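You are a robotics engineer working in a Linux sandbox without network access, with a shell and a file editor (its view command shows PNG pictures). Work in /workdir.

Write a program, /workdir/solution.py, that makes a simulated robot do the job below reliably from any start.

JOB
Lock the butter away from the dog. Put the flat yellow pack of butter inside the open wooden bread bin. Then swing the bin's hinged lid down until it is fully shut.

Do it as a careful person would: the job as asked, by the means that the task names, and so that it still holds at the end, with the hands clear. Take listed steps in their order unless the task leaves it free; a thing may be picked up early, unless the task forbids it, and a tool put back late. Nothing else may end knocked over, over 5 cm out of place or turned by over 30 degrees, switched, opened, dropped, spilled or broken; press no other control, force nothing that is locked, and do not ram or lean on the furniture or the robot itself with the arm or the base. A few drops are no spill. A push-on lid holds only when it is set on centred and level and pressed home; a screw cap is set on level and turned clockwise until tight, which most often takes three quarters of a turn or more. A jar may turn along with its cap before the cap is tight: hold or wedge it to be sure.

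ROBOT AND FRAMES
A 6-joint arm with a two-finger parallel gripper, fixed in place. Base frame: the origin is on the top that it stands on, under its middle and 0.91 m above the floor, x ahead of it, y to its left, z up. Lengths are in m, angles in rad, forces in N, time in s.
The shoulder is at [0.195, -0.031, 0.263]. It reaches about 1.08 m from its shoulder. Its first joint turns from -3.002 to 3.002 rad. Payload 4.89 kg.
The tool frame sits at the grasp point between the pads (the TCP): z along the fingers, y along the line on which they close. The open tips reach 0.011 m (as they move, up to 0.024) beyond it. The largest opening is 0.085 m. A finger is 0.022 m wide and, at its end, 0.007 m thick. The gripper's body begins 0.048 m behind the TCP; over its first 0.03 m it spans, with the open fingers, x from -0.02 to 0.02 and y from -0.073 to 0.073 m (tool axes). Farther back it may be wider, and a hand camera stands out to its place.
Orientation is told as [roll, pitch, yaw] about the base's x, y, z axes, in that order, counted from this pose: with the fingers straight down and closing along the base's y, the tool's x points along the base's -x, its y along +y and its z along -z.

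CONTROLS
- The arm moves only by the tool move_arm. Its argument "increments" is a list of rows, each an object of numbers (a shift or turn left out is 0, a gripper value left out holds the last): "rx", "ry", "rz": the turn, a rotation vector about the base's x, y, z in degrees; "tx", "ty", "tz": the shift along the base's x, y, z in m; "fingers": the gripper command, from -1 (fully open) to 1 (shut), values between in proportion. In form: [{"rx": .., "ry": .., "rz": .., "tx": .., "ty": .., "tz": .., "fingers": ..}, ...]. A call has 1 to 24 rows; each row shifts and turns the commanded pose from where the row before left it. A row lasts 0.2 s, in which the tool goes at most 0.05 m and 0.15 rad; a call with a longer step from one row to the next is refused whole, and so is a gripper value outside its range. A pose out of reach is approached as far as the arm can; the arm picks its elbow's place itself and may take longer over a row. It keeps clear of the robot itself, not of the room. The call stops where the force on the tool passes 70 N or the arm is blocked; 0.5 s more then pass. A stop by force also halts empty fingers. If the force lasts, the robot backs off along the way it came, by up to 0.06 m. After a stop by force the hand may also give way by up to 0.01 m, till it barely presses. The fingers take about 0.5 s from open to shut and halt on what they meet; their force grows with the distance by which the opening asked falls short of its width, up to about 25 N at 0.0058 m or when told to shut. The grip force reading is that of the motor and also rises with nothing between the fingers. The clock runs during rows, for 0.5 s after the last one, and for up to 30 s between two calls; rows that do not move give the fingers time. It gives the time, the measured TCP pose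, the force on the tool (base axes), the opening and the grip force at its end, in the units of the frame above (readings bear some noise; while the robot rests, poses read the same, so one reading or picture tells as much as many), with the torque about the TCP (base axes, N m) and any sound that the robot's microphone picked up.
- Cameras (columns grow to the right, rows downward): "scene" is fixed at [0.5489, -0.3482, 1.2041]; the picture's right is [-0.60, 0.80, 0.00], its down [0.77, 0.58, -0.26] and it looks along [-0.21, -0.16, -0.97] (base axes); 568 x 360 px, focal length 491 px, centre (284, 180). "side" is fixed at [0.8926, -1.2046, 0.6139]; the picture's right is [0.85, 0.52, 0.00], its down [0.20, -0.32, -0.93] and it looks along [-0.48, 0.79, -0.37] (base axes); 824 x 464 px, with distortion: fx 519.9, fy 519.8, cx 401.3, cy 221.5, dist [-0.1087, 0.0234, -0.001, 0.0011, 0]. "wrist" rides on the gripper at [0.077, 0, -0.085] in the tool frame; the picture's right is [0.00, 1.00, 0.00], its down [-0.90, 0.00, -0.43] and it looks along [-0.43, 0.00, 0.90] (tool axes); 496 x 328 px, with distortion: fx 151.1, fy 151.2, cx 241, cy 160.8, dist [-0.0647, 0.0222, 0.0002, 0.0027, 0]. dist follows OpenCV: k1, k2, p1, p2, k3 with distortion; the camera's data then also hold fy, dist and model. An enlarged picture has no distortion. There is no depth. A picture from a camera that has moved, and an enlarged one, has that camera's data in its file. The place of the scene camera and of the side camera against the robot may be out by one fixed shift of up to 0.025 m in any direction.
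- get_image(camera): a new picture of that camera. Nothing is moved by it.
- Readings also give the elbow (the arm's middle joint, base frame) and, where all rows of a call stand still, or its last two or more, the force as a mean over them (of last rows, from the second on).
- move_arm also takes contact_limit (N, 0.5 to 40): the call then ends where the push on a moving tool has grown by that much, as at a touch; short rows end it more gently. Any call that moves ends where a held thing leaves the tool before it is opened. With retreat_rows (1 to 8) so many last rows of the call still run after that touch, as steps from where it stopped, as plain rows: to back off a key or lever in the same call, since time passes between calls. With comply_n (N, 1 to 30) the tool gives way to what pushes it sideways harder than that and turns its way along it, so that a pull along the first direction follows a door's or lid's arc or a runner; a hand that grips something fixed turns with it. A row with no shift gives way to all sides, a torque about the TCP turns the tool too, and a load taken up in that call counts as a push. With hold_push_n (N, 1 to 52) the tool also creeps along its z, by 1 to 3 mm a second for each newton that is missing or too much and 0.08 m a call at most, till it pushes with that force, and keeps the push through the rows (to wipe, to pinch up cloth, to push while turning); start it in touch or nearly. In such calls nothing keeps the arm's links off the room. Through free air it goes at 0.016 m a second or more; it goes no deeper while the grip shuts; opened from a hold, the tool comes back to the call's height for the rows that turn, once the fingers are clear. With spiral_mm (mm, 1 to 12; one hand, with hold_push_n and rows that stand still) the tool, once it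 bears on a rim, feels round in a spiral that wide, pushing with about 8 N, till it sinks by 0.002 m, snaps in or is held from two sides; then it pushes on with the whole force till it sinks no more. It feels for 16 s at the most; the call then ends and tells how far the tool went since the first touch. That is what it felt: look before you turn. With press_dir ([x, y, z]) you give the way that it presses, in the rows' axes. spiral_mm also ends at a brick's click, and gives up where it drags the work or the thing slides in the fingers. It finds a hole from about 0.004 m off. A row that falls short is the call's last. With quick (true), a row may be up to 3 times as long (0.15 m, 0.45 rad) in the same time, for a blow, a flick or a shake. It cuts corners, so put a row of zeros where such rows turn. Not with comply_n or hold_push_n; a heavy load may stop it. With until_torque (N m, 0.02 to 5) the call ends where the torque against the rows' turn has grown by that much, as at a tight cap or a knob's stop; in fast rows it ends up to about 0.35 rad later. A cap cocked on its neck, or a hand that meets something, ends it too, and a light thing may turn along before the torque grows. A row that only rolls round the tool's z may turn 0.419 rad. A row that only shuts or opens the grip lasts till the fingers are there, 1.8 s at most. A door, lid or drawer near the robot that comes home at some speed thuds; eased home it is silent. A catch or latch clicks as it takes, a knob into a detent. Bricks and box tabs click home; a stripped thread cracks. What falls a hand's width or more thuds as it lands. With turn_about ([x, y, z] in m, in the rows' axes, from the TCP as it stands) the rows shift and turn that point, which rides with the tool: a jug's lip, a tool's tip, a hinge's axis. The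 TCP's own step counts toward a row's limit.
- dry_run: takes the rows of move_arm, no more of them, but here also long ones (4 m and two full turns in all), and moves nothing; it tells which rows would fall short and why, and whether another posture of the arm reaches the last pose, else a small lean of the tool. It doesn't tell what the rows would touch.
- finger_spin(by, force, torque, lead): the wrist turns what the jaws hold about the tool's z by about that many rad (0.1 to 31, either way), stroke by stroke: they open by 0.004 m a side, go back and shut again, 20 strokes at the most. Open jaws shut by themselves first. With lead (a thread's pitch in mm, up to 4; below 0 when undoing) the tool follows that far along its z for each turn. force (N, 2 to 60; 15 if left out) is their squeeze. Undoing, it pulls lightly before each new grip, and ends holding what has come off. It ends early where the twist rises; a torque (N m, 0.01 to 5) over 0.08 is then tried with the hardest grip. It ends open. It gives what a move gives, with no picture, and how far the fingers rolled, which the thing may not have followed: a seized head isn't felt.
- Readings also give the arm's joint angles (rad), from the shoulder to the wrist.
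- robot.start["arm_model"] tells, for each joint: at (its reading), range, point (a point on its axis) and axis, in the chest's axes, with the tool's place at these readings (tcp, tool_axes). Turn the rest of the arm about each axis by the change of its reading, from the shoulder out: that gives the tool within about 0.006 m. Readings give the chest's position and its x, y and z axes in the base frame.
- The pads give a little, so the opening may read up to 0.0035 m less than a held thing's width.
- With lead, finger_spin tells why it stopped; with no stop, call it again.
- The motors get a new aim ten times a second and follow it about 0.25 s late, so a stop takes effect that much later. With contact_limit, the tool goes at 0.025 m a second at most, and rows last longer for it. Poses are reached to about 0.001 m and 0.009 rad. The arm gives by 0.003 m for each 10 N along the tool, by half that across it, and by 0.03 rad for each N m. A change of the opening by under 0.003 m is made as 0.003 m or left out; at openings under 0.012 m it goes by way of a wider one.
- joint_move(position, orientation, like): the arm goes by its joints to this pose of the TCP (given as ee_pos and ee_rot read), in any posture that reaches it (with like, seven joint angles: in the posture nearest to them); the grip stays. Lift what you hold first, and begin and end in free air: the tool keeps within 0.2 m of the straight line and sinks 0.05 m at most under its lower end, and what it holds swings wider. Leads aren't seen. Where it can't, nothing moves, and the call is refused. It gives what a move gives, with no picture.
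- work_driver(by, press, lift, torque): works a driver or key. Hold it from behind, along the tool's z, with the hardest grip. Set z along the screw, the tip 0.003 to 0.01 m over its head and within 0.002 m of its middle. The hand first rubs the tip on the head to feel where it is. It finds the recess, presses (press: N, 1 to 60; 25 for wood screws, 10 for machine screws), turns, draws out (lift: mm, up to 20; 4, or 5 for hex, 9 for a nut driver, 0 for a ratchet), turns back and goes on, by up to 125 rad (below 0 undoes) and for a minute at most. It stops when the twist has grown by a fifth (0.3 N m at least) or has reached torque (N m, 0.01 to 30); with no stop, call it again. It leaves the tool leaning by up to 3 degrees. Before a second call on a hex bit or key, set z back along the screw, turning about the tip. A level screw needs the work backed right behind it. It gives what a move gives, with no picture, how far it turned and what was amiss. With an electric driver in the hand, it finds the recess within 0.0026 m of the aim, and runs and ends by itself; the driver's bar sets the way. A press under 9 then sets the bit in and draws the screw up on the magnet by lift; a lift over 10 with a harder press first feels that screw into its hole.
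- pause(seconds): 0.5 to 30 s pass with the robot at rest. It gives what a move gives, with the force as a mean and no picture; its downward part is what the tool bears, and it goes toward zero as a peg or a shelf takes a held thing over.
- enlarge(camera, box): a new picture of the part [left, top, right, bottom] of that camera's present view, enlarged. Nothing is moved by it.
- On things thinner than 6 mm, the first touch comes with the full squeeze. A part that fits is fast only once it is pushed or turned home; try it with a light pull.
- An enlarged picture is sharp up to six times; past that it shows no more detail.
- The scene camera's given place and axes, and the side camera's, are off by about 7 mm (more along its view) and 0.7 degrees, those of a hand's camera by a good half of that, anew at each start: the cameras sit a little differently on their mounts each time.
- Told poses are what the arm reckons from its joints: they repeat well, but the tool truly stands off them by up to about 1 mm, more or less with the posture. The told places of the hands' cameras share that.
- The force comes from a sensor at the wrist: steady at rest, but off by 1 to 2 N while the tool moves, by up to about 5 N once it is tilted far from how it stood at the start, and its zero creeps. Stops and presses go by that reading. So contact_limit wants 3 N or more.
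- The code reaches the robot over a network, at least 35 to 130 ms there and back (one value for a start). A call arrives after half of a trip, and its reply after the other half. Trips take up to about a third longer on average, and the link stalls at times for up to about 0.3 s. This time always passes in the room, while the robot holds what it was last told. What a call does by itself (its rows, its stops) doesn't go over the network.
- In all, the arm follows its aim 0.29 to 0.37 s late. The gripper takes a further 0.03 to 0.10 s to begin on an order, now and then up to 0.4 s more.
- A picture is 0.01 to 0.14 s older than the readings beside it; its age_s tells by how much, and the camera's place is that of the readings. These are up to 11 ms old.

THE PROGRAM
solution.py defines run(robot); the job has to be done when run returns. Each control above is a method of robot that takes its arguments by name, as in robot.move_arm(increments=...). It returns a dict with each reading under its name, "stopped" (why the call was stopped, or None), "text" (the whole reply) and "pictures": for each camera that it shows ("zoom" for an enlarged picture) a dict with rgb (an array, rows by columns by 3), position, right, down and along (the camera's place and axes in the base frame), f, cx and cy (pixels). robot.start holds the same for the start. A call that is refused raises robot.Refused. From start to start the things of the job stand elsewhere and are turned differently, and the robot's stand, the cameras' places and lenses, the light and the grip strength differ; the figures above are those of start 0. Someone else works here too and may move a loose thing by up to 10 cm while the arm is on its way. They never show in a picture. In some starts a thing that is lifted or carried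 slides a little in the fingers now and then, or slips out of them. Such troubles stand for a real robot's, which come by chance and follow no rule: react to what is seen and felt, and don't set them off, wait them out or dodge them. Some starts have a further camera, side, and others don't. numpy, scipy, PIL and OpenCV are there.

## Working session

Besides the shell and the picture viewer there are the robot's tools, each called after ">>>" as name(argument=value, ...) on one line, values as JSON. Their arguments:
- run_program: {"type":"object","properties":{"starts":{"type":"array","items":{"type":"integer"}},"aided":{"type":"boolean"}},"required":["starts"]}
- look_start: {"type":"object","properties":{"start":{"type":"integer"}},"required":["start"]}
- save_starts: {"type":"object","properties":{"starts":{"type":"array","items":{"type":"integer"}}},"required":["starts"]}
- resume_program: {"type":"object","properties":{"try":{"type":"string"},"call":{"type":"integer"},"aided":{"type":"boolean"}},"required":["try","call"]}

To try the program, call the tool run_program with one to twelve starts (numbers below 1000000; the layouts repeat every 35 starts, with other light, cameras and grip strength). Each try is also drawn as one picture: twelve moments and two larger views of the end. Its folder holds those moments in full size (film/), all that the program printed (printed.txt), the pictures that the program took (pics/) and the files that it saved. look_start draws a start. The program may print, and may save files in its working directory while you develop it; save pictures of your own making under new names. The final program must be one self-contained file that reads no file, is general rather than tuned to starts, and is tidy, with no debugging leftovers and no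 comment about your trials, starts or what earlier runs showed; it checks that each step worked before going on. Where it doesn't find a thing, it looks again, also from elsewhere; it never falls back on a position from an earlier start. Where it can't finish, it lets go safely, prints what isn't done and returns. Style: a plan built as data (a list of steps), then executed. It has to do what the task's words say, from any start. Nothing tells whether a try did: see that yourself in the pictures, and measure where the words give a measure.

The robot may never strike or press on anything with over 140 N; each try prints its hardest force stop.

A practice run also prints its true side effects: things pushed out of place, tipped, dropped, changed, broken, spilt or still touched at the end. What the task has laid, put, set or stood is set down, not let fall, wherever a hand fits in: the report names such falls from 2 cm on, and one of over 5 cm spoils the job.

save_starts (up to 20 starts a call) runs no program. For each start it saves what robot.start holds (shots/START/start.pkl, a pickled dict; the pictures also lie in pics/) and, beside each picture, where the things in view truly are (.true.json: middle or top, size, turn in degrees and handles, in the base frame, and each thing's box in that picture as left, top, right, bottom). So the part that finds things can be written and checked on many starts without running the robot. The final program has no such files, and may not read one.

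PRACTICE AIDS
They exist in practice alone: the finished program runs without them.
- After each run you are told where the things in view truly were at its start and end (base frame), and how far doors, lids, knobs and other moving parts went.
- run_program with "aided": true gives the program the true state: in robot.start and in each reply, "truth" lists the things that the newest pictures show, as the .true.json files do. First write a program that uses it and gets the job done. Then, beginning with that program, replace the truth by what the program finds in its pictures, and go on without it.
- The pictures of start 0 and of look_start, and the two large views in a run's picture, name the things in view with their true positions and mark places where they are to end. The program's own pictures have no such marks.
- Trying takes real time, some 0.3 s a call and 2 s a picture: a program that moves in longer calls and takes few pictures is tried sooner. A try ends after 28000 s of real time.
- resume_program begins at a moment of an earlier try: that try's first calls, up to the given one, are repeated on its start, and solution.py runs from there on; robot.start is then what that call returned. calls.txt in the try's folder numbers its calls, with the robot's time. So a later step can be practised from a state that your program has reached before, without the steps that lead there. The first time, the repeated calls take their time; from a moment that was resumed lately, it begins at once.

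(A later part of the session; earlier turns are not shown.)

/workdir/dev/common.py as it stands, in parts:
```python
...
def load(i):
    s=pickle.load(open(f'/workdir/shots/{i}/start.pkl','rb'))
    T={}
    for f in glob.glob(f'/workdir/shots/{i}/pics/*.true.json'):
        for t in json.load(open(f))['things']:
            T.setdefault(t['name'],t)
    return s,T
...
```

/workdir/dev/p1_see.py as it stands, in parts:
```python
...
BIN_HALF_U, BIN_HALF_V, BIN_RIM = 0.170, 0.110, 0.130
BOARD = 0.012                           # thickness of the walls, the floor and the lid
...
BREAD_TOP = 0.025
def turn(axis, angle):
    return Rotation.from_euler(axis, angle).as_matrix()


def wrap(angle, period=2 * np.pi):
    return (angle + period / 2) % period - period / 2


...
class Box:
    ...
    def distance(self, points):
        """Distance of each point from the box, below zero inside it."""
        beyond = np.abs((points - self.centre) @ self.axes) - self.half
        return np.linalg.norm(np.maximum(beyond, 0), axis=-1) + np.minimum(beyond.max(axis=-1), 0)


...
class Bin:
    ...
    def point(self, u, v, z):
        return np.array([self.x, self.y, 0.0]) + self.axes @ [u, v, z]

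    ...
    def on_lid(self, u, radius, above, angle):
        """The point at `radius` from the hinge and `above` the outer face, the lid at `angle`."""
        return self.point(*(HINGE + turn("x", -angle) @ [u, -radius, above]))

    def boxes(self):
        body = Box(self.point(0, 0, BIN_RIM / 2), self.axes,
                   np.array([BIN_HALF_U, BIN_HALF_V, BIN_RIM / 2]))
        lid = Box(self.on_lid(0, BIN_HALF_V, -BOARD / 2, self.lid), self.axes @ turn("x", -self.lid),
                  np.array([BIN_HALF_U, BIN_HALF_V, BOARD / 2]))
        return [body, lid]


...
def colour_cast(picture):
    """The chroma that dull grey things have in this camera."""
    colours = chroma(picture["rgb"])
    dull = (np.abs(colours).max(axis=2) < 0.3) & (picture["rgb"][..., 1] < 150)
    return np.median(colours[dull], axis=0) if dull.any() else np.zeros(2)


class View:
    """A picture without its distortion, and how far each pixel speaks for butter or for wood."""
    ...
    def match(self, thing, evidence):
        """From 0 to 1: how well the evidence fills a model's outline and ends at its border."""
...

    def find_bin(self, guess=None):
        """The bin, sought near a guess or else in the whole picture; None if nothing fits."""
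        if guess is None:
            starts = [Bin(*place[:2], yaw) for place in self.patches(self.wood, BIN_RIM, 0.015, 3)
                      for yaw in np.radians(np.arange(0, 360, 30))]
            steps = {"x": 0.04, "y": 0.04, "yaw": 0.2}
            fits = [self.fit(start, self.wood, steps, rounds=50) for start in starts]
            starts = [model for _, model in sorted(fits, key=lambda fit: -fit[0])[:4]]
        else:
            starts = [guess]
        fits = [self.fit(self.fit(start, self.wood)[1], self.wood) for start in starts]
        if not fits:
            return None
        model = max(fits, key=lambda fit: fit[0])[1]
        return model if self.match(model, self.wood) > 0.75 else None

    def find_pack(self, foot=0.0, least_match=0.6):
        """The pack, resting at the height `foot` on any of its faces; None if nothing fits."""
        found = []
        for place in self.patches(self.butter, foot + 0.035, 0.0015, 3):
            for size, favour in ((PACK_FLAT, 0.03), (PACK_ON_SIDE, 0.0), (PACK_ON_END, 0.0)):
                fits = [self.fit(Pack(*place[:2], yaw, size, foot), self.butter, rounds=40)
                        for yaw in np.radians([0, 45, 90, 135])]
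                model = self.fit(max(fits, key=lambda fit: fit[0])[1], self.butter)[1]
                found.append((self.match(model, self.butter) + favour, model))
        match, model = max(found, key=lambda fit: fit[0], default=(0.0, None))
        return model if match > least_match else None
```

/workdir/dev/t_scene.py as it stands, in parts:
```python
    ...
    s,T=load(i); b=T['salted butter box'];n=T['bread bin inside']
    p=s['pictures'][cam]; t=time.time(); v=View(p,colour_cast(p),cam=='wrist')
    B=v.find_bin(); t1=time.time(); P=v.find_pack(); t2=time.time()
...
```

View /workdir/view/a.png

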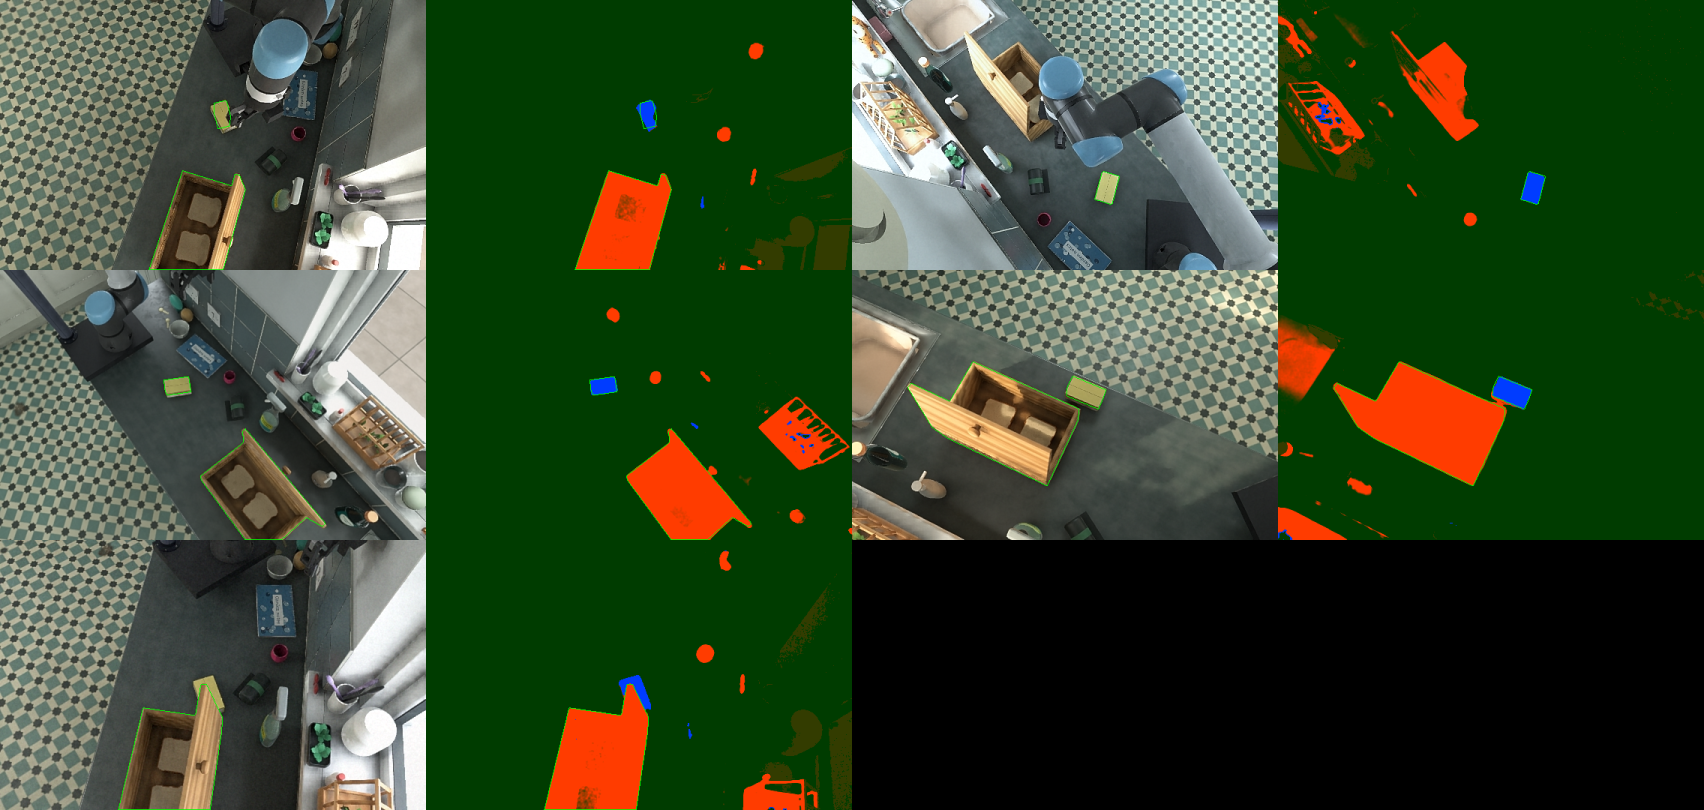

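```bash
cd /workdir/dev; python3 - <<'E'
s=open('p1_see.py').read()
s=s.replace("def find_bin(self, guess=None):","def find_bin(self, guess=None, least_match=0.55):").replace("self.match(model, self.wood) > 0.75","self.match(model, self.wood) > least_match").replace("least_match=0.6)","least_match=0.4)")
open('p1_see.py','w').write(s)
E
cat > p2_move.py <<'E'


# -------------------------------------------------------------------------------------- moving

FULLY_OPEN = 0.085
FINGERS_DOWN = np.diag([-1.0, 1.0, -1.0])       # the tool's axes at zero roll, pitch and yaw

# The open hand as balls in the tool's frame: x, y, z and radius.
HAND = np.array(
    [(x, side * y, z, 0.0) for x in (-0.012, 0.012) for side in (-1, 1)
     for y, z in ((0.051, 0.012), (0.055, -0.015))]
    + [(x, side * y, z, 0.0) for x in (-0.02, 0.0, 0.02) for side in (-1, 1)
       for y, z in ((0.066, -0.032), (0.073, -0.048), (0.073, -0.078))]
    + [(0.083, 0.0, -0.097, 0.022), (-0.035, 0.0, -0.09, 0.024)]
    + [(0.0, 0.0, z, 0.043) for z in np.arange(-0.09, -0.28, -0.03)])


class Trouble(Exception):
    """A step did not work."""


def pose(position, yaw, pitch=0.0, roll=0.0):
    """A pose of the tool: x, y, z, roll, pitch and yaw."""
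    return np.array([*position, roll, pitch, yaw], float)


def tool_axes(tool):
    return turn("xyz", tool[3:]) @ FINGERS_DOWN


def raised(tool, height):
    return tool + [0, 0, height, 0, 0, 0]


def at_height(tool, z):
    return raised(tool, z - tool[2])


def samples(path, shift=0.02, twist=0.1):
    """Evenly spaced poses along a path, its first pose left out."""
    poses = []
    for start, end in zip(path, path[1:]):
        change = end - start
        count = max(np.linalg.norm(change[:3]) / shift, np.abs(change[3:]).sum() / twist, 1)
        poses.extend(np.linspace(start, end, int(np.ceil(count - 1e-6)) + 1)[1:])
    return poses


def clearance(poses, boxes, balls=HAND):
    """The least gap between the boxes and the hand at any of the poses."""
    centres = np.array([tool[:3] + balls[:, :3] @ tool_axes(tool).T for tool in poses])
    return min((box.distance(centres) - balls[:, 3]).min() for box in boxes)


class Arm:
    """The robot's controls in terms of whole poses, with its latest readings."""

    def __init__(self, robot):
        self.robot = robot
        self.state = robot.start
        self.casts = {name: colour_cast(picture) for name, picture in robot.start["pictures"].items()}
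        model = robot.start["arm_model"]
        self.pivot = np.array(model["point"][0][:2])
        self.side_offset = np.dot(np.subtract(model["tcp"], model["point"][0]), model["axis"][1])

    @property
    def tool(self):
        """The measured pose, its yaw counted through as the wrist is wound."""
        joints = self.state["joint angles"]
        wound = joints[0] - joints[-1]
        roll, pitch, yaw = self.state["ee_rot"]
        return pose(self.state["ee_pos"], wound + wrap(yaw - wound), pitch, roll)

    @property
    def opening(self):
        return self.state["grip_width"]

    def heading(self, position):
        """The first joint's angle with the hand upright over a position."""
        x, y = position[:2] - self.pivot
        return np.arctan2(y, x) - np.arcsin(min(self.side_offset / np.hypot(x, y), 1.0))

    def unwound(self, tool):
        """The same pose, with the yaw that keeps the last joint within its range."""
        heading = self.heading(tool)
        return np.append(tool[:5], heading + wrap(tool[5] - heading))

    def rows(self, path, shift, twist):
        poses = [self.tool] + samples([self.tool, *map(self.unwound, path)], shift, twist)
        rows = []
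        for start, end in zip(poses, poses[1:]):
            twisted = Rotation.from_matrix(tool_axes(end) @ tool_axes(start).T).as_rotvec(degrees=True)
            values = map(float, [*(end - start)[:3], *twisted])
            rows.append(dict(zip(("tx", "ty", "tz", "rx", "ry", "rz"), values)))
        return rows

    def reaches(self, *path):
        reply = self.robot.dry_run(increments=self.rows(path, 0.2, 0.8))
        return "fall short" not in reply["text"]

    def move(self, *path, speed=0.2, **options):
        """Go through the poses; tells why the robot stopped early, or None."""
        rows = self.rows(path, 0.2 * speed, 0.14)
        for first in range(0, len(rows), 24):
            self.state = self.robot.move_arm(increments=rows[first:first + 24], **options)
            if self.state["stopped"]:
                return self.state["stopped"]
        if np.linalg.norm(self.tool[:3] - path[-1][:3]) > 0.01:
            return "the arm fell short of its goal"
        return None

    def go(self, *path, **options):
        stopped = self.move(*path, **options)
        if stopped:
            raise Trouble(stopped)

    def set_opening(self, width):
        fingers = float(np.clip(1 - 2 * width / FULLY_OPEN, -1, 1))
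        self.state = self.robot.move_arm(increments=[{"fingers": fingers}, {}, {}])

    def steady_force(self):
        self.state = self.robot.pause(seconds=0.5)
        return np.array(self.state["contact_force"])

    def view(self, camera, picture=None):
        picture = picture or self.robot.get_image(camera=camera)["pictures"][camera]
        return View(picture, self.casts[camera], from_hand=camera == "wrist")
E
cat > p3_job.py <<'E'


class Job:
    def __init__(self, robot):
        self.arm = Arm(robot)
        self.bin = self.pack = None

    def near_bin(self, u, v, z, pitch=0.0, roll=0.0):
        return pose(self.bin.point(u, v, z), self.bin.yaw, pitch, roll)

    def route(self, goal, via=()):
        here, goal = self.arm.tool, self.arm.unwound(goal)
        boxes = self.bin.boxes()
        needed = min(0.04, clearance([here, goal], boxes) - 0.002)
        top = max(here[2], goal[2])
        routes = [[goal]] + [[at_height(here, z), at_height(goal, z), goal] for z in (top, 0.25, 0.42) if z >= top]
        for route in routes:
            if clearance(samples([here, *route]), boxes) >= needed:
                return route
        return routes[-1]

    def look_at_bin(self):
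        goal = self.near_bin(-0.15, -0.05, 0.43, pitch=-0.3)
        self.arm.go(*self.route(goal))
        view = self.arm.view("wrist")
        self.bin = view.find_bin(self.bin, 0.8)
        note("bin", self.bin, view)
        return view

    def grasps(self):
        options = []
        for flip in (0, np.pi):
            tool = self.arm.unwound(pose([self.pack.x, self.pack.y, self.pack.foot + self.pack.size[2] - 0.019], self.pack.yaw + flip))
            gap = clearance(samples([raised(tool, 0.12), tool]), self.bin.boxes())
            wound = abs(tool[5] - self.arm.heading(tool))
            options.append((min(gap, 0.03) - 0.002 * wound, gap, tool))
        options.sort(key=lambda o: -o[0])
        for _, gap, tool in options:
            ok = self.arm.reaches(*self.route(raised(tool, 0.12)), tool)
            print("grasp", np.round(tool, 3), round(gap, 3), ok)
            if ok:
                return tool

    def pick(self):
        arm = self.arm
        arm.set_opening(FULLY_OPEN)
        for height in (0.16, 0.07, 0.07, 0.07):
            grasp = self.grasps()
            arm.go(*self.route(raised(grasp, height)))
            view = arm.view("wrist")
            old, self.pack = self.pack, view.find_pack()
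            note("pack", self.pack, view)
            if self.pack is None:
                self.pack = old
                arm.go(at_height(arm.tool, 0.3))
                view = arm.view("wrist")
                self.pack = view.find_pack()
                note("pack", self.pack, view)
            if height < 0.1 and np.linalg.norm(old.centre - self.pack.centre) < 0.01:
                break
        grasp = self.grasps()
        arm.go(raised(grasp, 0.045))
        arm.go(grasp, speed=0.025, contact_limit=6)
        view = arm.view("wrist"); note("pack", view.find_pack(), view)
        arm.set_opening(0)
        arm.view("wrist")
        self.hold = arm.tool[2]

    def carry(self):
        arm = self.arm
        arm.go(raised(arm.tool, 0.07), speed=0.1)
        arm.view("wrist")
        z = BIN_RIM + self.hold + 0.03
        gate = self.near_bin(-0.29, -0.035, z)
        arm.go(*self.route(gate), speed=0.15)
        arm.view("wrist"); arm.view("scene")
        arm.go(self.near_bin(-0.04, -0.035, z, roll=0.06), speed=0.15)
        arm.view("wrist")
        arm.go(self.near_bin(-0.025, -0.025, 0.13, roll=0.06), self.near_bin(-0.012, -0.006, BREAD_TOP + self.hold + 0.03, roll=0.06), speed=0.06)
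        arm.view("wrist")
        base = arm.steady_force()
        for _ in range(8):
            arm.move(raised(arm.tool, -0.0115), speed=0.0025, contact_limit=3)
            if arm.steady_force()[2] - base[2] > 1.8:
                break
        arm.set_opening(0.078)
        arm.go(self.near_bin(-0.012, -0.006, 0.085, roll=0.06), self.near_bin(-0.025, -0.025, 0.13, roll=0.06), self.near_bin(-0.04, -0.04, 0.19, roll=0.06), speed=0.1)
        view = arm.view("wrist"); note("pack", view.find_pack(BREAD_TOP), view)
        arm.go(self.near_bin(-0.12, -0.06, 0.25))

    def shut(self):
        arm = self.arm
        self.look_at_bin()
        arm.set_opening(0)
        def tip(radius, above, angle):
            tool = pose(self.bin.on_lid(-0.12, radius, above, angle), self.bin.yaw, -0.5, -0.25)
            tool[:3] -= 0.02 * tool_axes(tool)[:, 2]
            return tool
        arm.go(tip(0.27, 0.04, self.bin.lid), tip(0.185, 0.04, self.bin.lid), speed=0.15)
        arm.go(*[tip(0.185, 0.01, a) for a in np.linspace(self.bin.lid, 0.06, 12)], speed=0.06)
        arm.move(tip(0.185, -0.005, 0), speed=0.005, contact_limit=5)
        arm.steady_force()
        arm.go(raised(arm.tool, 0.05))
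        arm.set_opening(FULLY_OPEN)
        self.bin = replace(self.bin, lid=0.0)
        self.look_at_bin()


def run(robot):
    robot = Spy(robot)
    job = Job(robot)
    view = job.arm.view("scene", robot.start["pictures"]["scene"])
    job.bin, job.pack = view.find_bin(), view.find_pack()
    note("bin", job.bin, view); note("pack", job.pack, view)
    job.look_at_bin()
    job.pick()
    job.carry()
    job.shut()
E
cat > spy.py <<'E'


import pickle, sys
TRUTH = {}
def note(kind, m, view):
    ev = view.wood if kind == "bin" else view.butter
    if m is None: print("  SEE", kind, None); return
    t = TRUTH.get("bread bin inside" if kind == "bin" else "salted butter box")
    out = f"  SEE {kind} {m.x:.4f} {m.y:.4f} yaw {np.degrees(m.yaw):.1f} match {view.match(m, ev):.2f} " + (f"lid {np.degrees(m.lid):.1f}" if kind == "bin" else f"h {m.size[2]}")
    if t:
        c = t.get("centre", t.get("top")); e = turn("z", m.yaw).T @ [m.x - c[0], m.y - c[1], 0] * 1e3
        out += f" ERR {e[0]:.1f} {e[1]:.1f} {np.degrees(wrap(m.yaw - np.radians(t['yaw']), np.pi)):.1f}"
    print(out)
class Spy:
    def __init__(s, robot):
        s.robot = robot; s.start = robot.start; s.Refused = robot.Refused; s.n = 0; s.state = robot.start; s.take(robot.start)
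        for c, p in robot.start["pictures"].items(): pickle.dump((p, dict(TRUTH), {k: robot.start[k] for k in ("ee_pos", "ee_rot", "grip_width")}), open(f"v000_{c}.pkl", "wb"))
    def take(s, r):
        for t in r.get("truth", []): TRUTH[t["name"]] = t
    def __getattr__(s, name):
        def call(**kw):
            r = getattr(s.robot, name)(**kw); s.n += 1; s.take(r)
            who = sys._getframe(1)
            while who.f_code.co_name in ("move", "go", "view", "set_opening", "steady_force", "reaches"): who = who.f_back
            who = f"{who.f_code.co_name}:{who.f_lineno}"
            if "ee_pos" in r and name != "get_image":
                s.state = r; b = TRUTH.get("salted butter box"); extra = ""
                if b:
                    rel = (np.array(b["centre"]) - r["ee_pos"]) @ turn("xyz", r["ee_rot"]) @ FINGERS_DOWN
                    extra = f"B {b['centre']} {b['yaw']} tilt {b['tilt']}" + (f" rel {np.round(rel * 1e3).astype(int)}" if np.linalg.norm(rel) < 0.06 else "") + f" lid {TRUTH['bread bin lid']['now']}"
                other = [l for l in r["text"].split("\n") if l.split(":")[0] not in ("t", "ee_pos", "ee_rot", "contact_force", "wrist_torque", "grip_width", "grip_force", "joint angles", "elbow", "chest position", "chest axes") and not l.startswith("joints allow")]
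                print(s.n, who, name[:5], len(kw.get("increments", [])), "t", r["t"], np.round(r["ee_pos"], 4).tolist(), "F", r["contact_force"], "w", r["grip_width"], extra, *other)
            elif name == "dry_run" and "short" in r["text"]: print(s.n, who, r["text"])
            for c, p in r.get("pictures", {}).items():
                pickle.dump((p, dict(TRUTH), {k: s.state[k] for k in ("ee_pos", "ee_rot", "grip_width")}), open(f"v{s.n:03d}_{c}.pkl", "wb")); print(s.n, who, "picture", c)
            return r
        return call
E
cat p1_see.py p2_move.py spy.py p3_job.py > ../solution.py; python3 -c "import runpy; runpy.run_path('../solution.py')"
```

```text
(no output)
```

>>> run_program(starts=[2], aided=true)

```text
start 2: the program ran to its end; ended at 86 s after 57 calls; force stops 0; side effects: none; picture: runs/010_start2/film.png
truly, at the start (base frame, m): salted butter box middle [0.42, -0.635, 0.023], turned 136.0 degrees; bread bin inside top [0.665, -0.608, 0.012], turned -45.0 degrees; bread bin lid middle [0.725, -0.548, 0.253], turned to 80.0 degrees (shut 0.0, open 88.0); extractor wall switch middle [0.425, 0.113, 0.174], turned to -9.0 degrees (shut -9.0, open 9.0); lavender stalk middle [0.768, -0.197, 0.314], turned -46.0 degrees; short lavender stalk middle [0.788, -0.159, 0.297], turned -45.0 degrees; red ribbon bow middle [0.714, -0.184, 0.235], turned -45.0 degrees; black paint brush middle [0.802, -0.166, 0.301], turned -48.0 degrees; back door socket right switch middle [0.301, 0.237, 0.199], turned to -9.0 degrees (shut -9.0, open 9.0); white brush pot middle [0.785, -0.176, 0.263], turned -45.0 degrees; back door socket left switch middle [0.288, 0.25, 0.199], turned to -9.0 degrees (shut -9.0, open 9.0); spray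 trigger middle [0.686, -0.275, 0.213], turned to -0.0 degrees (shut 0.0, open 22.0)
truly, at the end (base frame, m): salted butter box middle [0.655, -0.6, 0.047], turned 136.0 degrees; bread bin inside top [0.665, -0.608, 0.012], turned -45.0 degrees; bread bin lid middle [0.664, -0.609, 0.138], turned to -0.0 degrees (shut 0.0, open 88.0); spray trigger middle [0.686, -0.275, 0.213], turned to -0.0 degrees (shut 0.0, open 22.0); bread bin middle [0.665, -0.608, 0.065], turned -45.0 degrees; lavender stalk middle [0.768, -0.197, 0.314], turned -46.0 degrees; slice of bread middle [0.611, -0.556, 0.018]; succulent tray middle [0.833, -0.288, 0.239], turned -45.0 degrees; kitchen spray bottle middle [0.709, -0.299, 0.134], turned -45.0 degrees; red ribbon bow middle [0.714, -0.184, 0.235], turned -45.0 degrees
truly, parts that move: bread bin lid turns from 0 (shut) to 88 (open) degrees: 80 at the start, -0 to 80 on the way, -0 at the end; extractor wall switch turns from -9 (shut) to 9 (open) degrees: -9 at the start, -9 to -9 on the way, -9 at the end; back door socket right switch turns from -9 (shut) to 9 (open) degrees: -9 at the start, -9 to -9 on the way, -9 at the end; back door socket left switch turns from -9 (shut) to 9 (open) degrees: -9 at the start, -9 to -9 on the way, -9 at the end; spray trigger turns from 0 (shut) to 22 (open) degrees: -0 at the start, -0 to -0 on the way, -0 at the end; soap plunger slides from 0 (shut) to 14 (open) mm: -0 at the start, -0 to -0 on the way, -0 at the end
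s asked; the commanded pose now lies on the row's line, as far along as the tool got
41 carry:485 pause 0 t 56.2 [0.6546, -0.6017, 0.0514] F [0.1, 0.4, 0.3] w 0.0653 B [0.654, -0.602, 0.047] 136.0 tilt 4 rel [ 0 -1  4] lid 80.0 mean force: [0.17, 0.14, 0.38]
42 carry:487 move_ 3 t 57.8 [0.6544, -0.6016, 0.0502] F [0.0, -0.2, 0.8] w 0.0785 B [0.655, -0.6, 0.047] 136.0 tilt 1 rel [1 1 3] lid 80.0 mean force: [0.15, -0.01, 0.68]
43 carry:488 move_ 9 t 60.4 [0.611, -0.6054, 0.1902] F [0.1, 0.3, -0.2] w 0.0785 B [0.655, -0.6, 0.047] 136.0 tilt 1 lid 80.0
44 carry:489 picture wrist
  SEE pack 0.6584 -0.6008 yaw 136.4 match 0.86 h 0.045 ERR -3.0 -1.8 0.4
45 carry:490 move_ 3 t 62.0 [0.5396, -0.5638, 0.2504] F [-0.3, 0.0, 0.7] w 0.0785 B [0.655, -0.6, 0.047] 136.0 tilt 1 lid 80.0
46 look_at_bin:425 move_ 9 t 64.5 [0.526, -0.5355, 0.43] F [-0.2, -0.6, -0.1] w 0.0785 B [0.655, -0.6, 0.047] 136.0 tilt 1 lid 80.0
47 look_at_bin:426 picture wrist
  SEE bin 0.6688 -0.6048 yaw 315.8 match 0.91 lid 77.2 ERR 0.5 4.9 0.8
48 shut:495 move_ 3 t 66.7 [0.5261, -0.5356, 0.4297] F [-0.1, -0.5, -0.1] w 0.0 B [0.655, -0.6, 0.047] 136.0 tilt 1 lid 80.0 mean force: [-0.14, -0.53, -0.07]
49 shut:500 move_ 8 t 69.0 [0.6548, -0.4335, 0.3507] F [0.0, 0.0, 0.6] w 0.0 B [0.655, -0.6, 0.047] 136.0 tilt 1 lid 80.0
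50 shut:501 move_ 24 t 74.6 [0.5293, -0.5631, 0.1923] F [-0.1, -0.2, 0.7] w 0.0 B [0.655, -0.6, 0.047] 136.0 tilt 1 lid 7.2
51 shut:501 move_ 1 t 75.6 [0.5275, -0.5639, 0.182] F [-0.1, -0.3, 0.0] w 0.0 B [0.655, -0.6, 0.047] 136.0 tilt 1 lid 3.8
52 shut:502 move_ 24 t 79.5 [0.5274, -0.5641, 0.1698] F [0.2, -0.5, 1.5] w 0.0 B [0.655, -0.6, 0.047] 136.0 tilt 1 lid -0.0 stopped in row 16: the force on the tool changed by as much as was asked; the commanded pose now lies on the row's line, as far along as the tool got
53 shut:503 pause 0 t 80.7 [0.5274, -0.5641, 0.1698] F [0.2, -0.6, 1.2] w 0.0 B [0.655, -0.6, 0.047] 136.0 tilt 1 lid -0.0 mean force: [0.1, -0.59, 1.22]
54 shut:504 move_ 2 t 81.9 [0.5278, -0.5645, 0.2197] F [-0.4, -0.8, -0.6] w 0.0 B [0.655, -0.6, 0.047] 136.0 tilt 1 lid -0.0
55 shut:505 move_ 3 t 83.6 [0.5278, -0.5645, 0.2197] F [-0.5, -0.8, -0.9] w 0.0852 B [0.655, -0.6, 0.047] 136.0 tilt 1 lid -0.0 mean force: [-0.46, -0.86, -0.7]
56 look_at_bin:425 move_ 6 t 85.6 [0.5265, -0.535, 0.4306] F [-0.5, 0.1, -0.1] w 0.0852 B [0.655, -0.6, 0.047] 136.0 tilt 1 lid -0.0
57 look_at_bin:426 picture wrist
  SEE bin 0.6645 -0.6131 yaw 314.8 match 0.97 lid -17.9 ERR 3.3 -3.9 -0.2
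```

```bash
cd /workdir; head -52 runs/010_start2/printed.txt | cut -c1-170; cat > dev/sheet.py <<'E'
import sys,glob,pickle,cv2,numpy as np
d=sys.argv[1]; ims=[]
fs=sorted(glob.glob(d+'/v*.pkl')); 
if len(sys.argv)>2: fs=[f for f in fs if int(f.split('/')[-1][1:4]) in map(int,sys.argv[2:])]
for f in fs:
    if 'v000_s' in f and len(sys.argv)==2: continue
    im=cv2.resize(pickle.load(open(f,'rb'))[0]['rgb'][:,:,::-1].copy(),(372,246),interpolation=cv2.INTER_AREA); cv2.putText(im,f.split('/')[-1][1:4],(4,18),0,0.6,(0,0,255),2); ims.append(im)
c=min(4,len(ims)); ims+=[ims[0]*0]*(-len(ims)%c)
cv2.imwrite('/workdir/view/a.png',np.vstack([np.hstack(ims[i:i+c]) for i in range(0,len(ims),c)]))
E
python3 dev/sheet.py runs/010_start2
```

```text
  SEE bin 0.6680 -0.6148 yaw 315.3 match 0.98 lid 80.1 ERR 6.9 -2.7 0.3
  SEE pack 0.4156 -0.6423 yaw 136.5 match 0.86 h 0.045 ERR -1.9 8.4 0.5
1 look_at_bin:425 move_ 14 t 4.3 [0.5259, -0.5456, 0.4302] F [-0.7, 0.3, -0.2] w 0.0852 B [0.42, -0.635, 0.023] 136.0 tilt 0 lid 80.0
2 look_at_bin:426 picture wrist
  SEE bin 0.6674 -0.6052 yaw 315.5 match 0.92 lid 77.0 ERR -0.2 3.7 0.5
3 pick:447 move_ 3 t 5.8 [0.5261, -0.545, 0.4305] F [-0.9, 0.4, -0.4] w 0.0852 B [0.42, -0.635, 0.023] 136.0 tilt 0 lid 80.0 mean force: [-0.98, 0.52, -0.32]
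grasp [ 0.416 -0.642  0.026  0.     0.    -0.759] 0.02 True
5 pick:450 move_ 8 t 8.3 [0.416, -0.6427, 0.1855] F [-0.3, 0.7, 0.5] w 0.0852 B [0.42, -0.635, 0.023] 136.0 tilt 0 lid 80.0
6 pick:451 picture wrist
  SEE pack 0.4210 -0.6327 yaw 136.0 match 0.94 h 0.045 ERR 0.9 -2.3 0.0
grasp [ 0.421 -0.633  0.026  0.     0.    -0.768] 0.009 True
8 pick:450 move_ 3 t 10.0 [0.421, -0.6325, 0.096] F [0.6, 0.5, 0.8] w 0.0852 B [0.443, -0.67, 0.023] 136.0 tilt 0 lid 80.0
9 pick:451 picture wrist
  SEE pack 0.4648 -0.6921 yaw 136.4 match 0.88 h 0.045 ERR -12.0 -3.0 0.4
grasp [ 0.465 -0.692  0.026  0.     0.    -0.762] 0.021 True
11 pick:450 move_ 2 t 11.5 [0.4646, -0.6921, 0.0961] F [-0.7, 0.5, 0.1] w 0.0852 B [0.468, -0.708, 0.023] 136.0 tilt 0 lid 80.0
12 pick:451 picture wrist
  SEE pack 0.4688 -0.7053 yaw 136.1 match 0.86 h 0.045 ERR 1.3 -2.6 0.1
grasp [ 0.469 -0.705  0.026  0.     0.    -0.766] 0.027 True
14 pick:450 move_ 1 t 12.8 [0.4686, -0.705, 0.0955] F [-0.6, 1.0, 0.2] w 0.0852 B [0.468, -0.708, 0.023] 136.0 tilt 0 lid 80.0
15 pick:451 picture wrist
  SEE pack 0.4705 -0.7067 yaw 135.8 match 0.88 h 0.045 ERR -0.9 -2.7 -0.2
grasp [ 0.471 -0.707  0.026  0.     0.    -0.771] 0.027 True
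17 pick:463 move_ 1 t 14.1 [0.4707, -0.7073, 0.0713] F [-0.3, 0.3, -0.1] w 0.0852 B [0.468, -0.708, 0.023] 136.0 tilt 0 rel [ 1 -2 48] lid 80.0
18 pick:464 move_ 10 t 16.8 [0.4706, -0.7059, 0.0259] F [-0.6, -0.2, 0.5] w 0.0852 B [0.468, -0.708, 0.023] 136.0 tilt 0 rel [ 0 -3  3] lid 80.0
19 pick:465 picture wrist
  SEE pack 0.4727 -0.7085 yaw 136.8 match 0.92 h 0.045 ERR -3.8 -2.9 0.8
20 pick:466 move_ 3 t 18.9 [0.4707, -0.7057, 0.0266] F [-0.7, 0.8, 0.3] w 0.0653 B [0.47, -0.706, 0.023] 136.0 tilt 0 rel [ 0 -1  4] lid 80.0 mean force: [-0.85, 0.68, 1.
21 pick:467 picture wrist
22 carry:472 move_ 4 t 20.6 [0.4707, -0.7056, 0.0964] F [0.0, -0.2, -2.8] w 0.0653 B [0.47, -0.706, 0.092] 136.0 tilt 0 rel [ 0 -1  4] lid 80.0
23 carry:473 picture wrist
24 carry:476 move_ 15 t 24.5 [0.4355, -0.4269, 0.1873] F [0.3, -0.2, -1.8] w 0.0653 B [0.435, -0.427, 0.183] 136.0 tilt 0 rel [0 0 4] lid 80.0
25 carry:477 picture wrist
26 carry:477 picture scene
27 carry:478 move_ 9 t 27.3 [0.6149, -0.6022, 0.1857] F [-0.1, 0.5, -2.6] w 0.0653 B [0.614, -0.602, 0.182] 136.0 tilt 3 rel [ 1 -1  4] lid 80.0
28 carry:479 picture wrist
29 carry:480 move_ 10 t 30.2 [0.6543, -0.6011, 0.0818] F [-0.3, 0.3, -2.0] w 0.0653 B [0.654, -0.601, 0.077] 136.0 tilt 4 rel [0 0 5] lid 80.0
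30 carry:481 picture wrist
31 carry:482 pause 0 t 31.4 [0.6541, -0.6012, 0.082] F [-0.2, 0.3, -2.0] w 0.0653 B [0.654, -0.601, 0.078] 136.0 tilt 4 rel [0 0 4] lid 80.0 mean force: [-0.22, 0.33, -1.
32 carry:484 move_ 23 t 36.8 [0.6541, -0.6014, 0.0704] F [-0.3, 0.4, -2.2] w 0.0653 B [0.654, -0.601, 0.066] 136.0 tilt 4 rel [0 0 4] lid 80.0
33 carry:485 pause 0 t 37.9 [0.6541, -0.6014, 0.0704] F [0.1, 0.5, -2.2] w 0.0653 B [0.654, -0.601, 0.066] 136.0 tilt 4 rel [0 0 4] lid 80.0 mean force: [-0.07, 0.48, -2.
34 carry:484 move_ 23 t 43.3 [0.654, -0.6017, 0.0588] F [-0.2, 0.5, -1.6] w 0.0653 B [0.654, -0.602, 0.055] 136.0 tilt 4 rel [0 0 4] lid 80.0
35 carry:485 pause 0 t 44.4 [0.654, -0.6017, 0.0589] F [-0.1, 0.5, -1.3] w 0.0653 B [0.654, -0.602, 0.055] 136.0 tilt 4 rel [0 0 4] lid 80.0 mean force: [-0.12, 0.41, -1.
36 carry:484 move_ 23 t 48.9 [0.6541, -0.6014, 0.0519] F [0.4, 0.5, -0.4] w 0.0653 B [0.654, -0.601, 0.048] 136.0 tilt 4 rel [0 0 4] lid 80.0 stopped in row 19: the force
37 carry:485 pause 0 t 50.0 [0.6542, -0.6014, 0.052] F [0.2, 0.8, -1.0] w 0.0653 B [0.654, -0.601, 0.048] 136.0 tilt 4 rel [0 0 4] lid 80.0 mean force: [0.23, 0.62, -0.79
38 carry:484 move_ 23 t 52.1 [0.6544, -0.6015, 0.0514] F [0.6, -0.1, -0.2] w 0.0653 B [0.654, -0.601, 0.047] 136.0 tilt 4 rel [1 0 4] lid 80.0 stopped in row 7: the force
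39 carry:485 pause 0 t 53.2 [0.6545, -0.6015, 0.0515] F [0.8, 0.3, -0.4] w 0.0653 B [0.654, -0.601, 0.047] 136.0 tilt 4 rel [1 0 4] lid 80.0 mean force: [0.54, 0.15, -0.4
40 carry:484 move_ 23 t 55.1 [0.6546, -0.6016, 0.0512] F [0.2, 0.0, 0.6] w 0.0653 B [0.654, -0.602, 0.047] 136.0 tilt 4 rel [ 0 -1  4] lid 80.0 stopped in row 6: the forc
41 carry:485 pause 0 t 56.2 [0.6546, -0.6017, 0.0514] F [0.1, 0.4, 0.3] w 0.0653 B [0.654, -0.602, 0.047] 136.0 tilt 4 rel [ 0 -1  4] lid 80.0 mean force: [0.17, 0.14, 0.
42 carry:487 move_ 3 t 57.8 [0.6544, -0.6016, 0.0502] F [0.0, -0.2, 0.8] w 0.0785 B [0.655, -0.6, 0.047] 136.0 tilt 1 rel [1 1 3] lid 80.0 mean force: [0.15, -0.01, 0.68]
43 carry:488 move_ 9 t 60.4 [0.611, -0.6054, 0.1902] F [0.1, 0.3, -0.2] w 0.0785 B [0.655, -0.6, 0.047] 136.0 tilt 1 lid 80.0
44 carry:489 picture wrist
```

View /workdir/view/a.png

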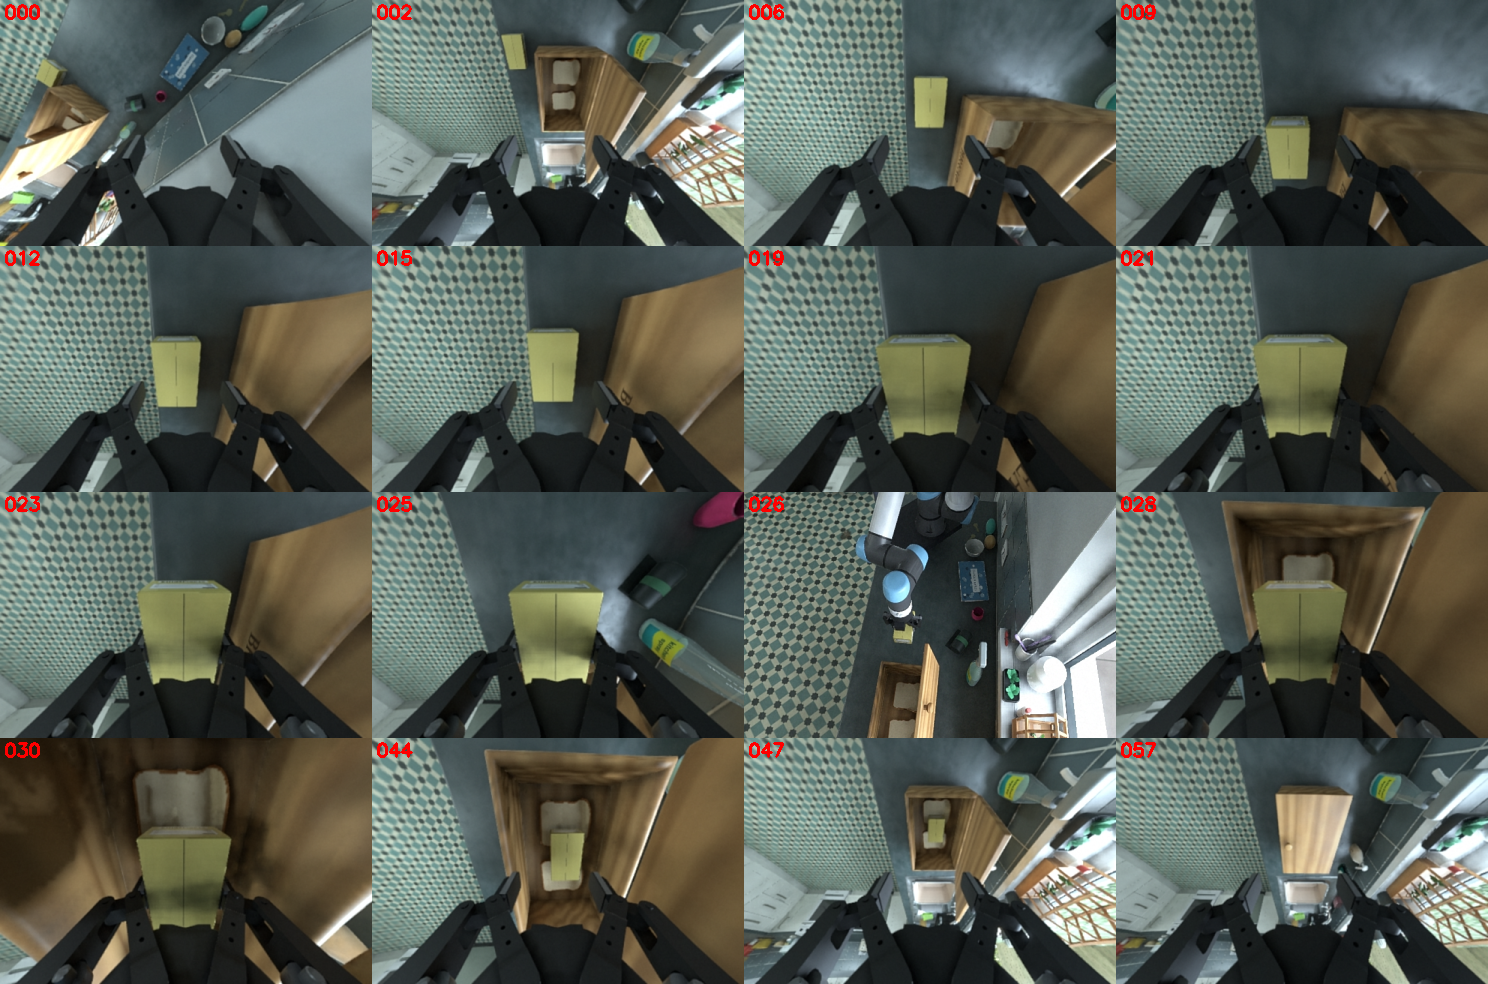

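```bash
cd /workdir/dev; python3 - <<'E'
s=open('spy.py').read()
s=s.replace("TRUTH = {}","""TRUTH = {}
import builtins
def print(*a):
    with open("log.txt", "a") as f: builtins.print(*a, file=f)
    if not (isinstance(a[0], int) or str(a[0]).startswith(("  SEE", "grasp"))): builtins.print(*a)""")
s=s.replace('''and not l.startswith("joints allow")]''','''and not l.startswith(("joints allow", "mean force"))]; other = [o.split(";")[0] for o in other]''')
open('spy.py','w').write(s)
s=open('p1_see.py').read()
s=s.replace("""        lid = Box(self.on_lid(0, BIN_HALF_V, -BOARD / 2, self.lid), self.axes @ turn("x", -self.lid),""","""        angle = abs(self.lid)
        lid = Box(self.on_lid(0, BIN_HALF_V, -BOARD / 2, angle), self.axes @ turn("x", -angle),""")
open('p1_see.py','w').write(s)
E
cat p1_see.py p2_move.py spy.py p3_job.py > ../solution.py
```

```text
(no output)
```

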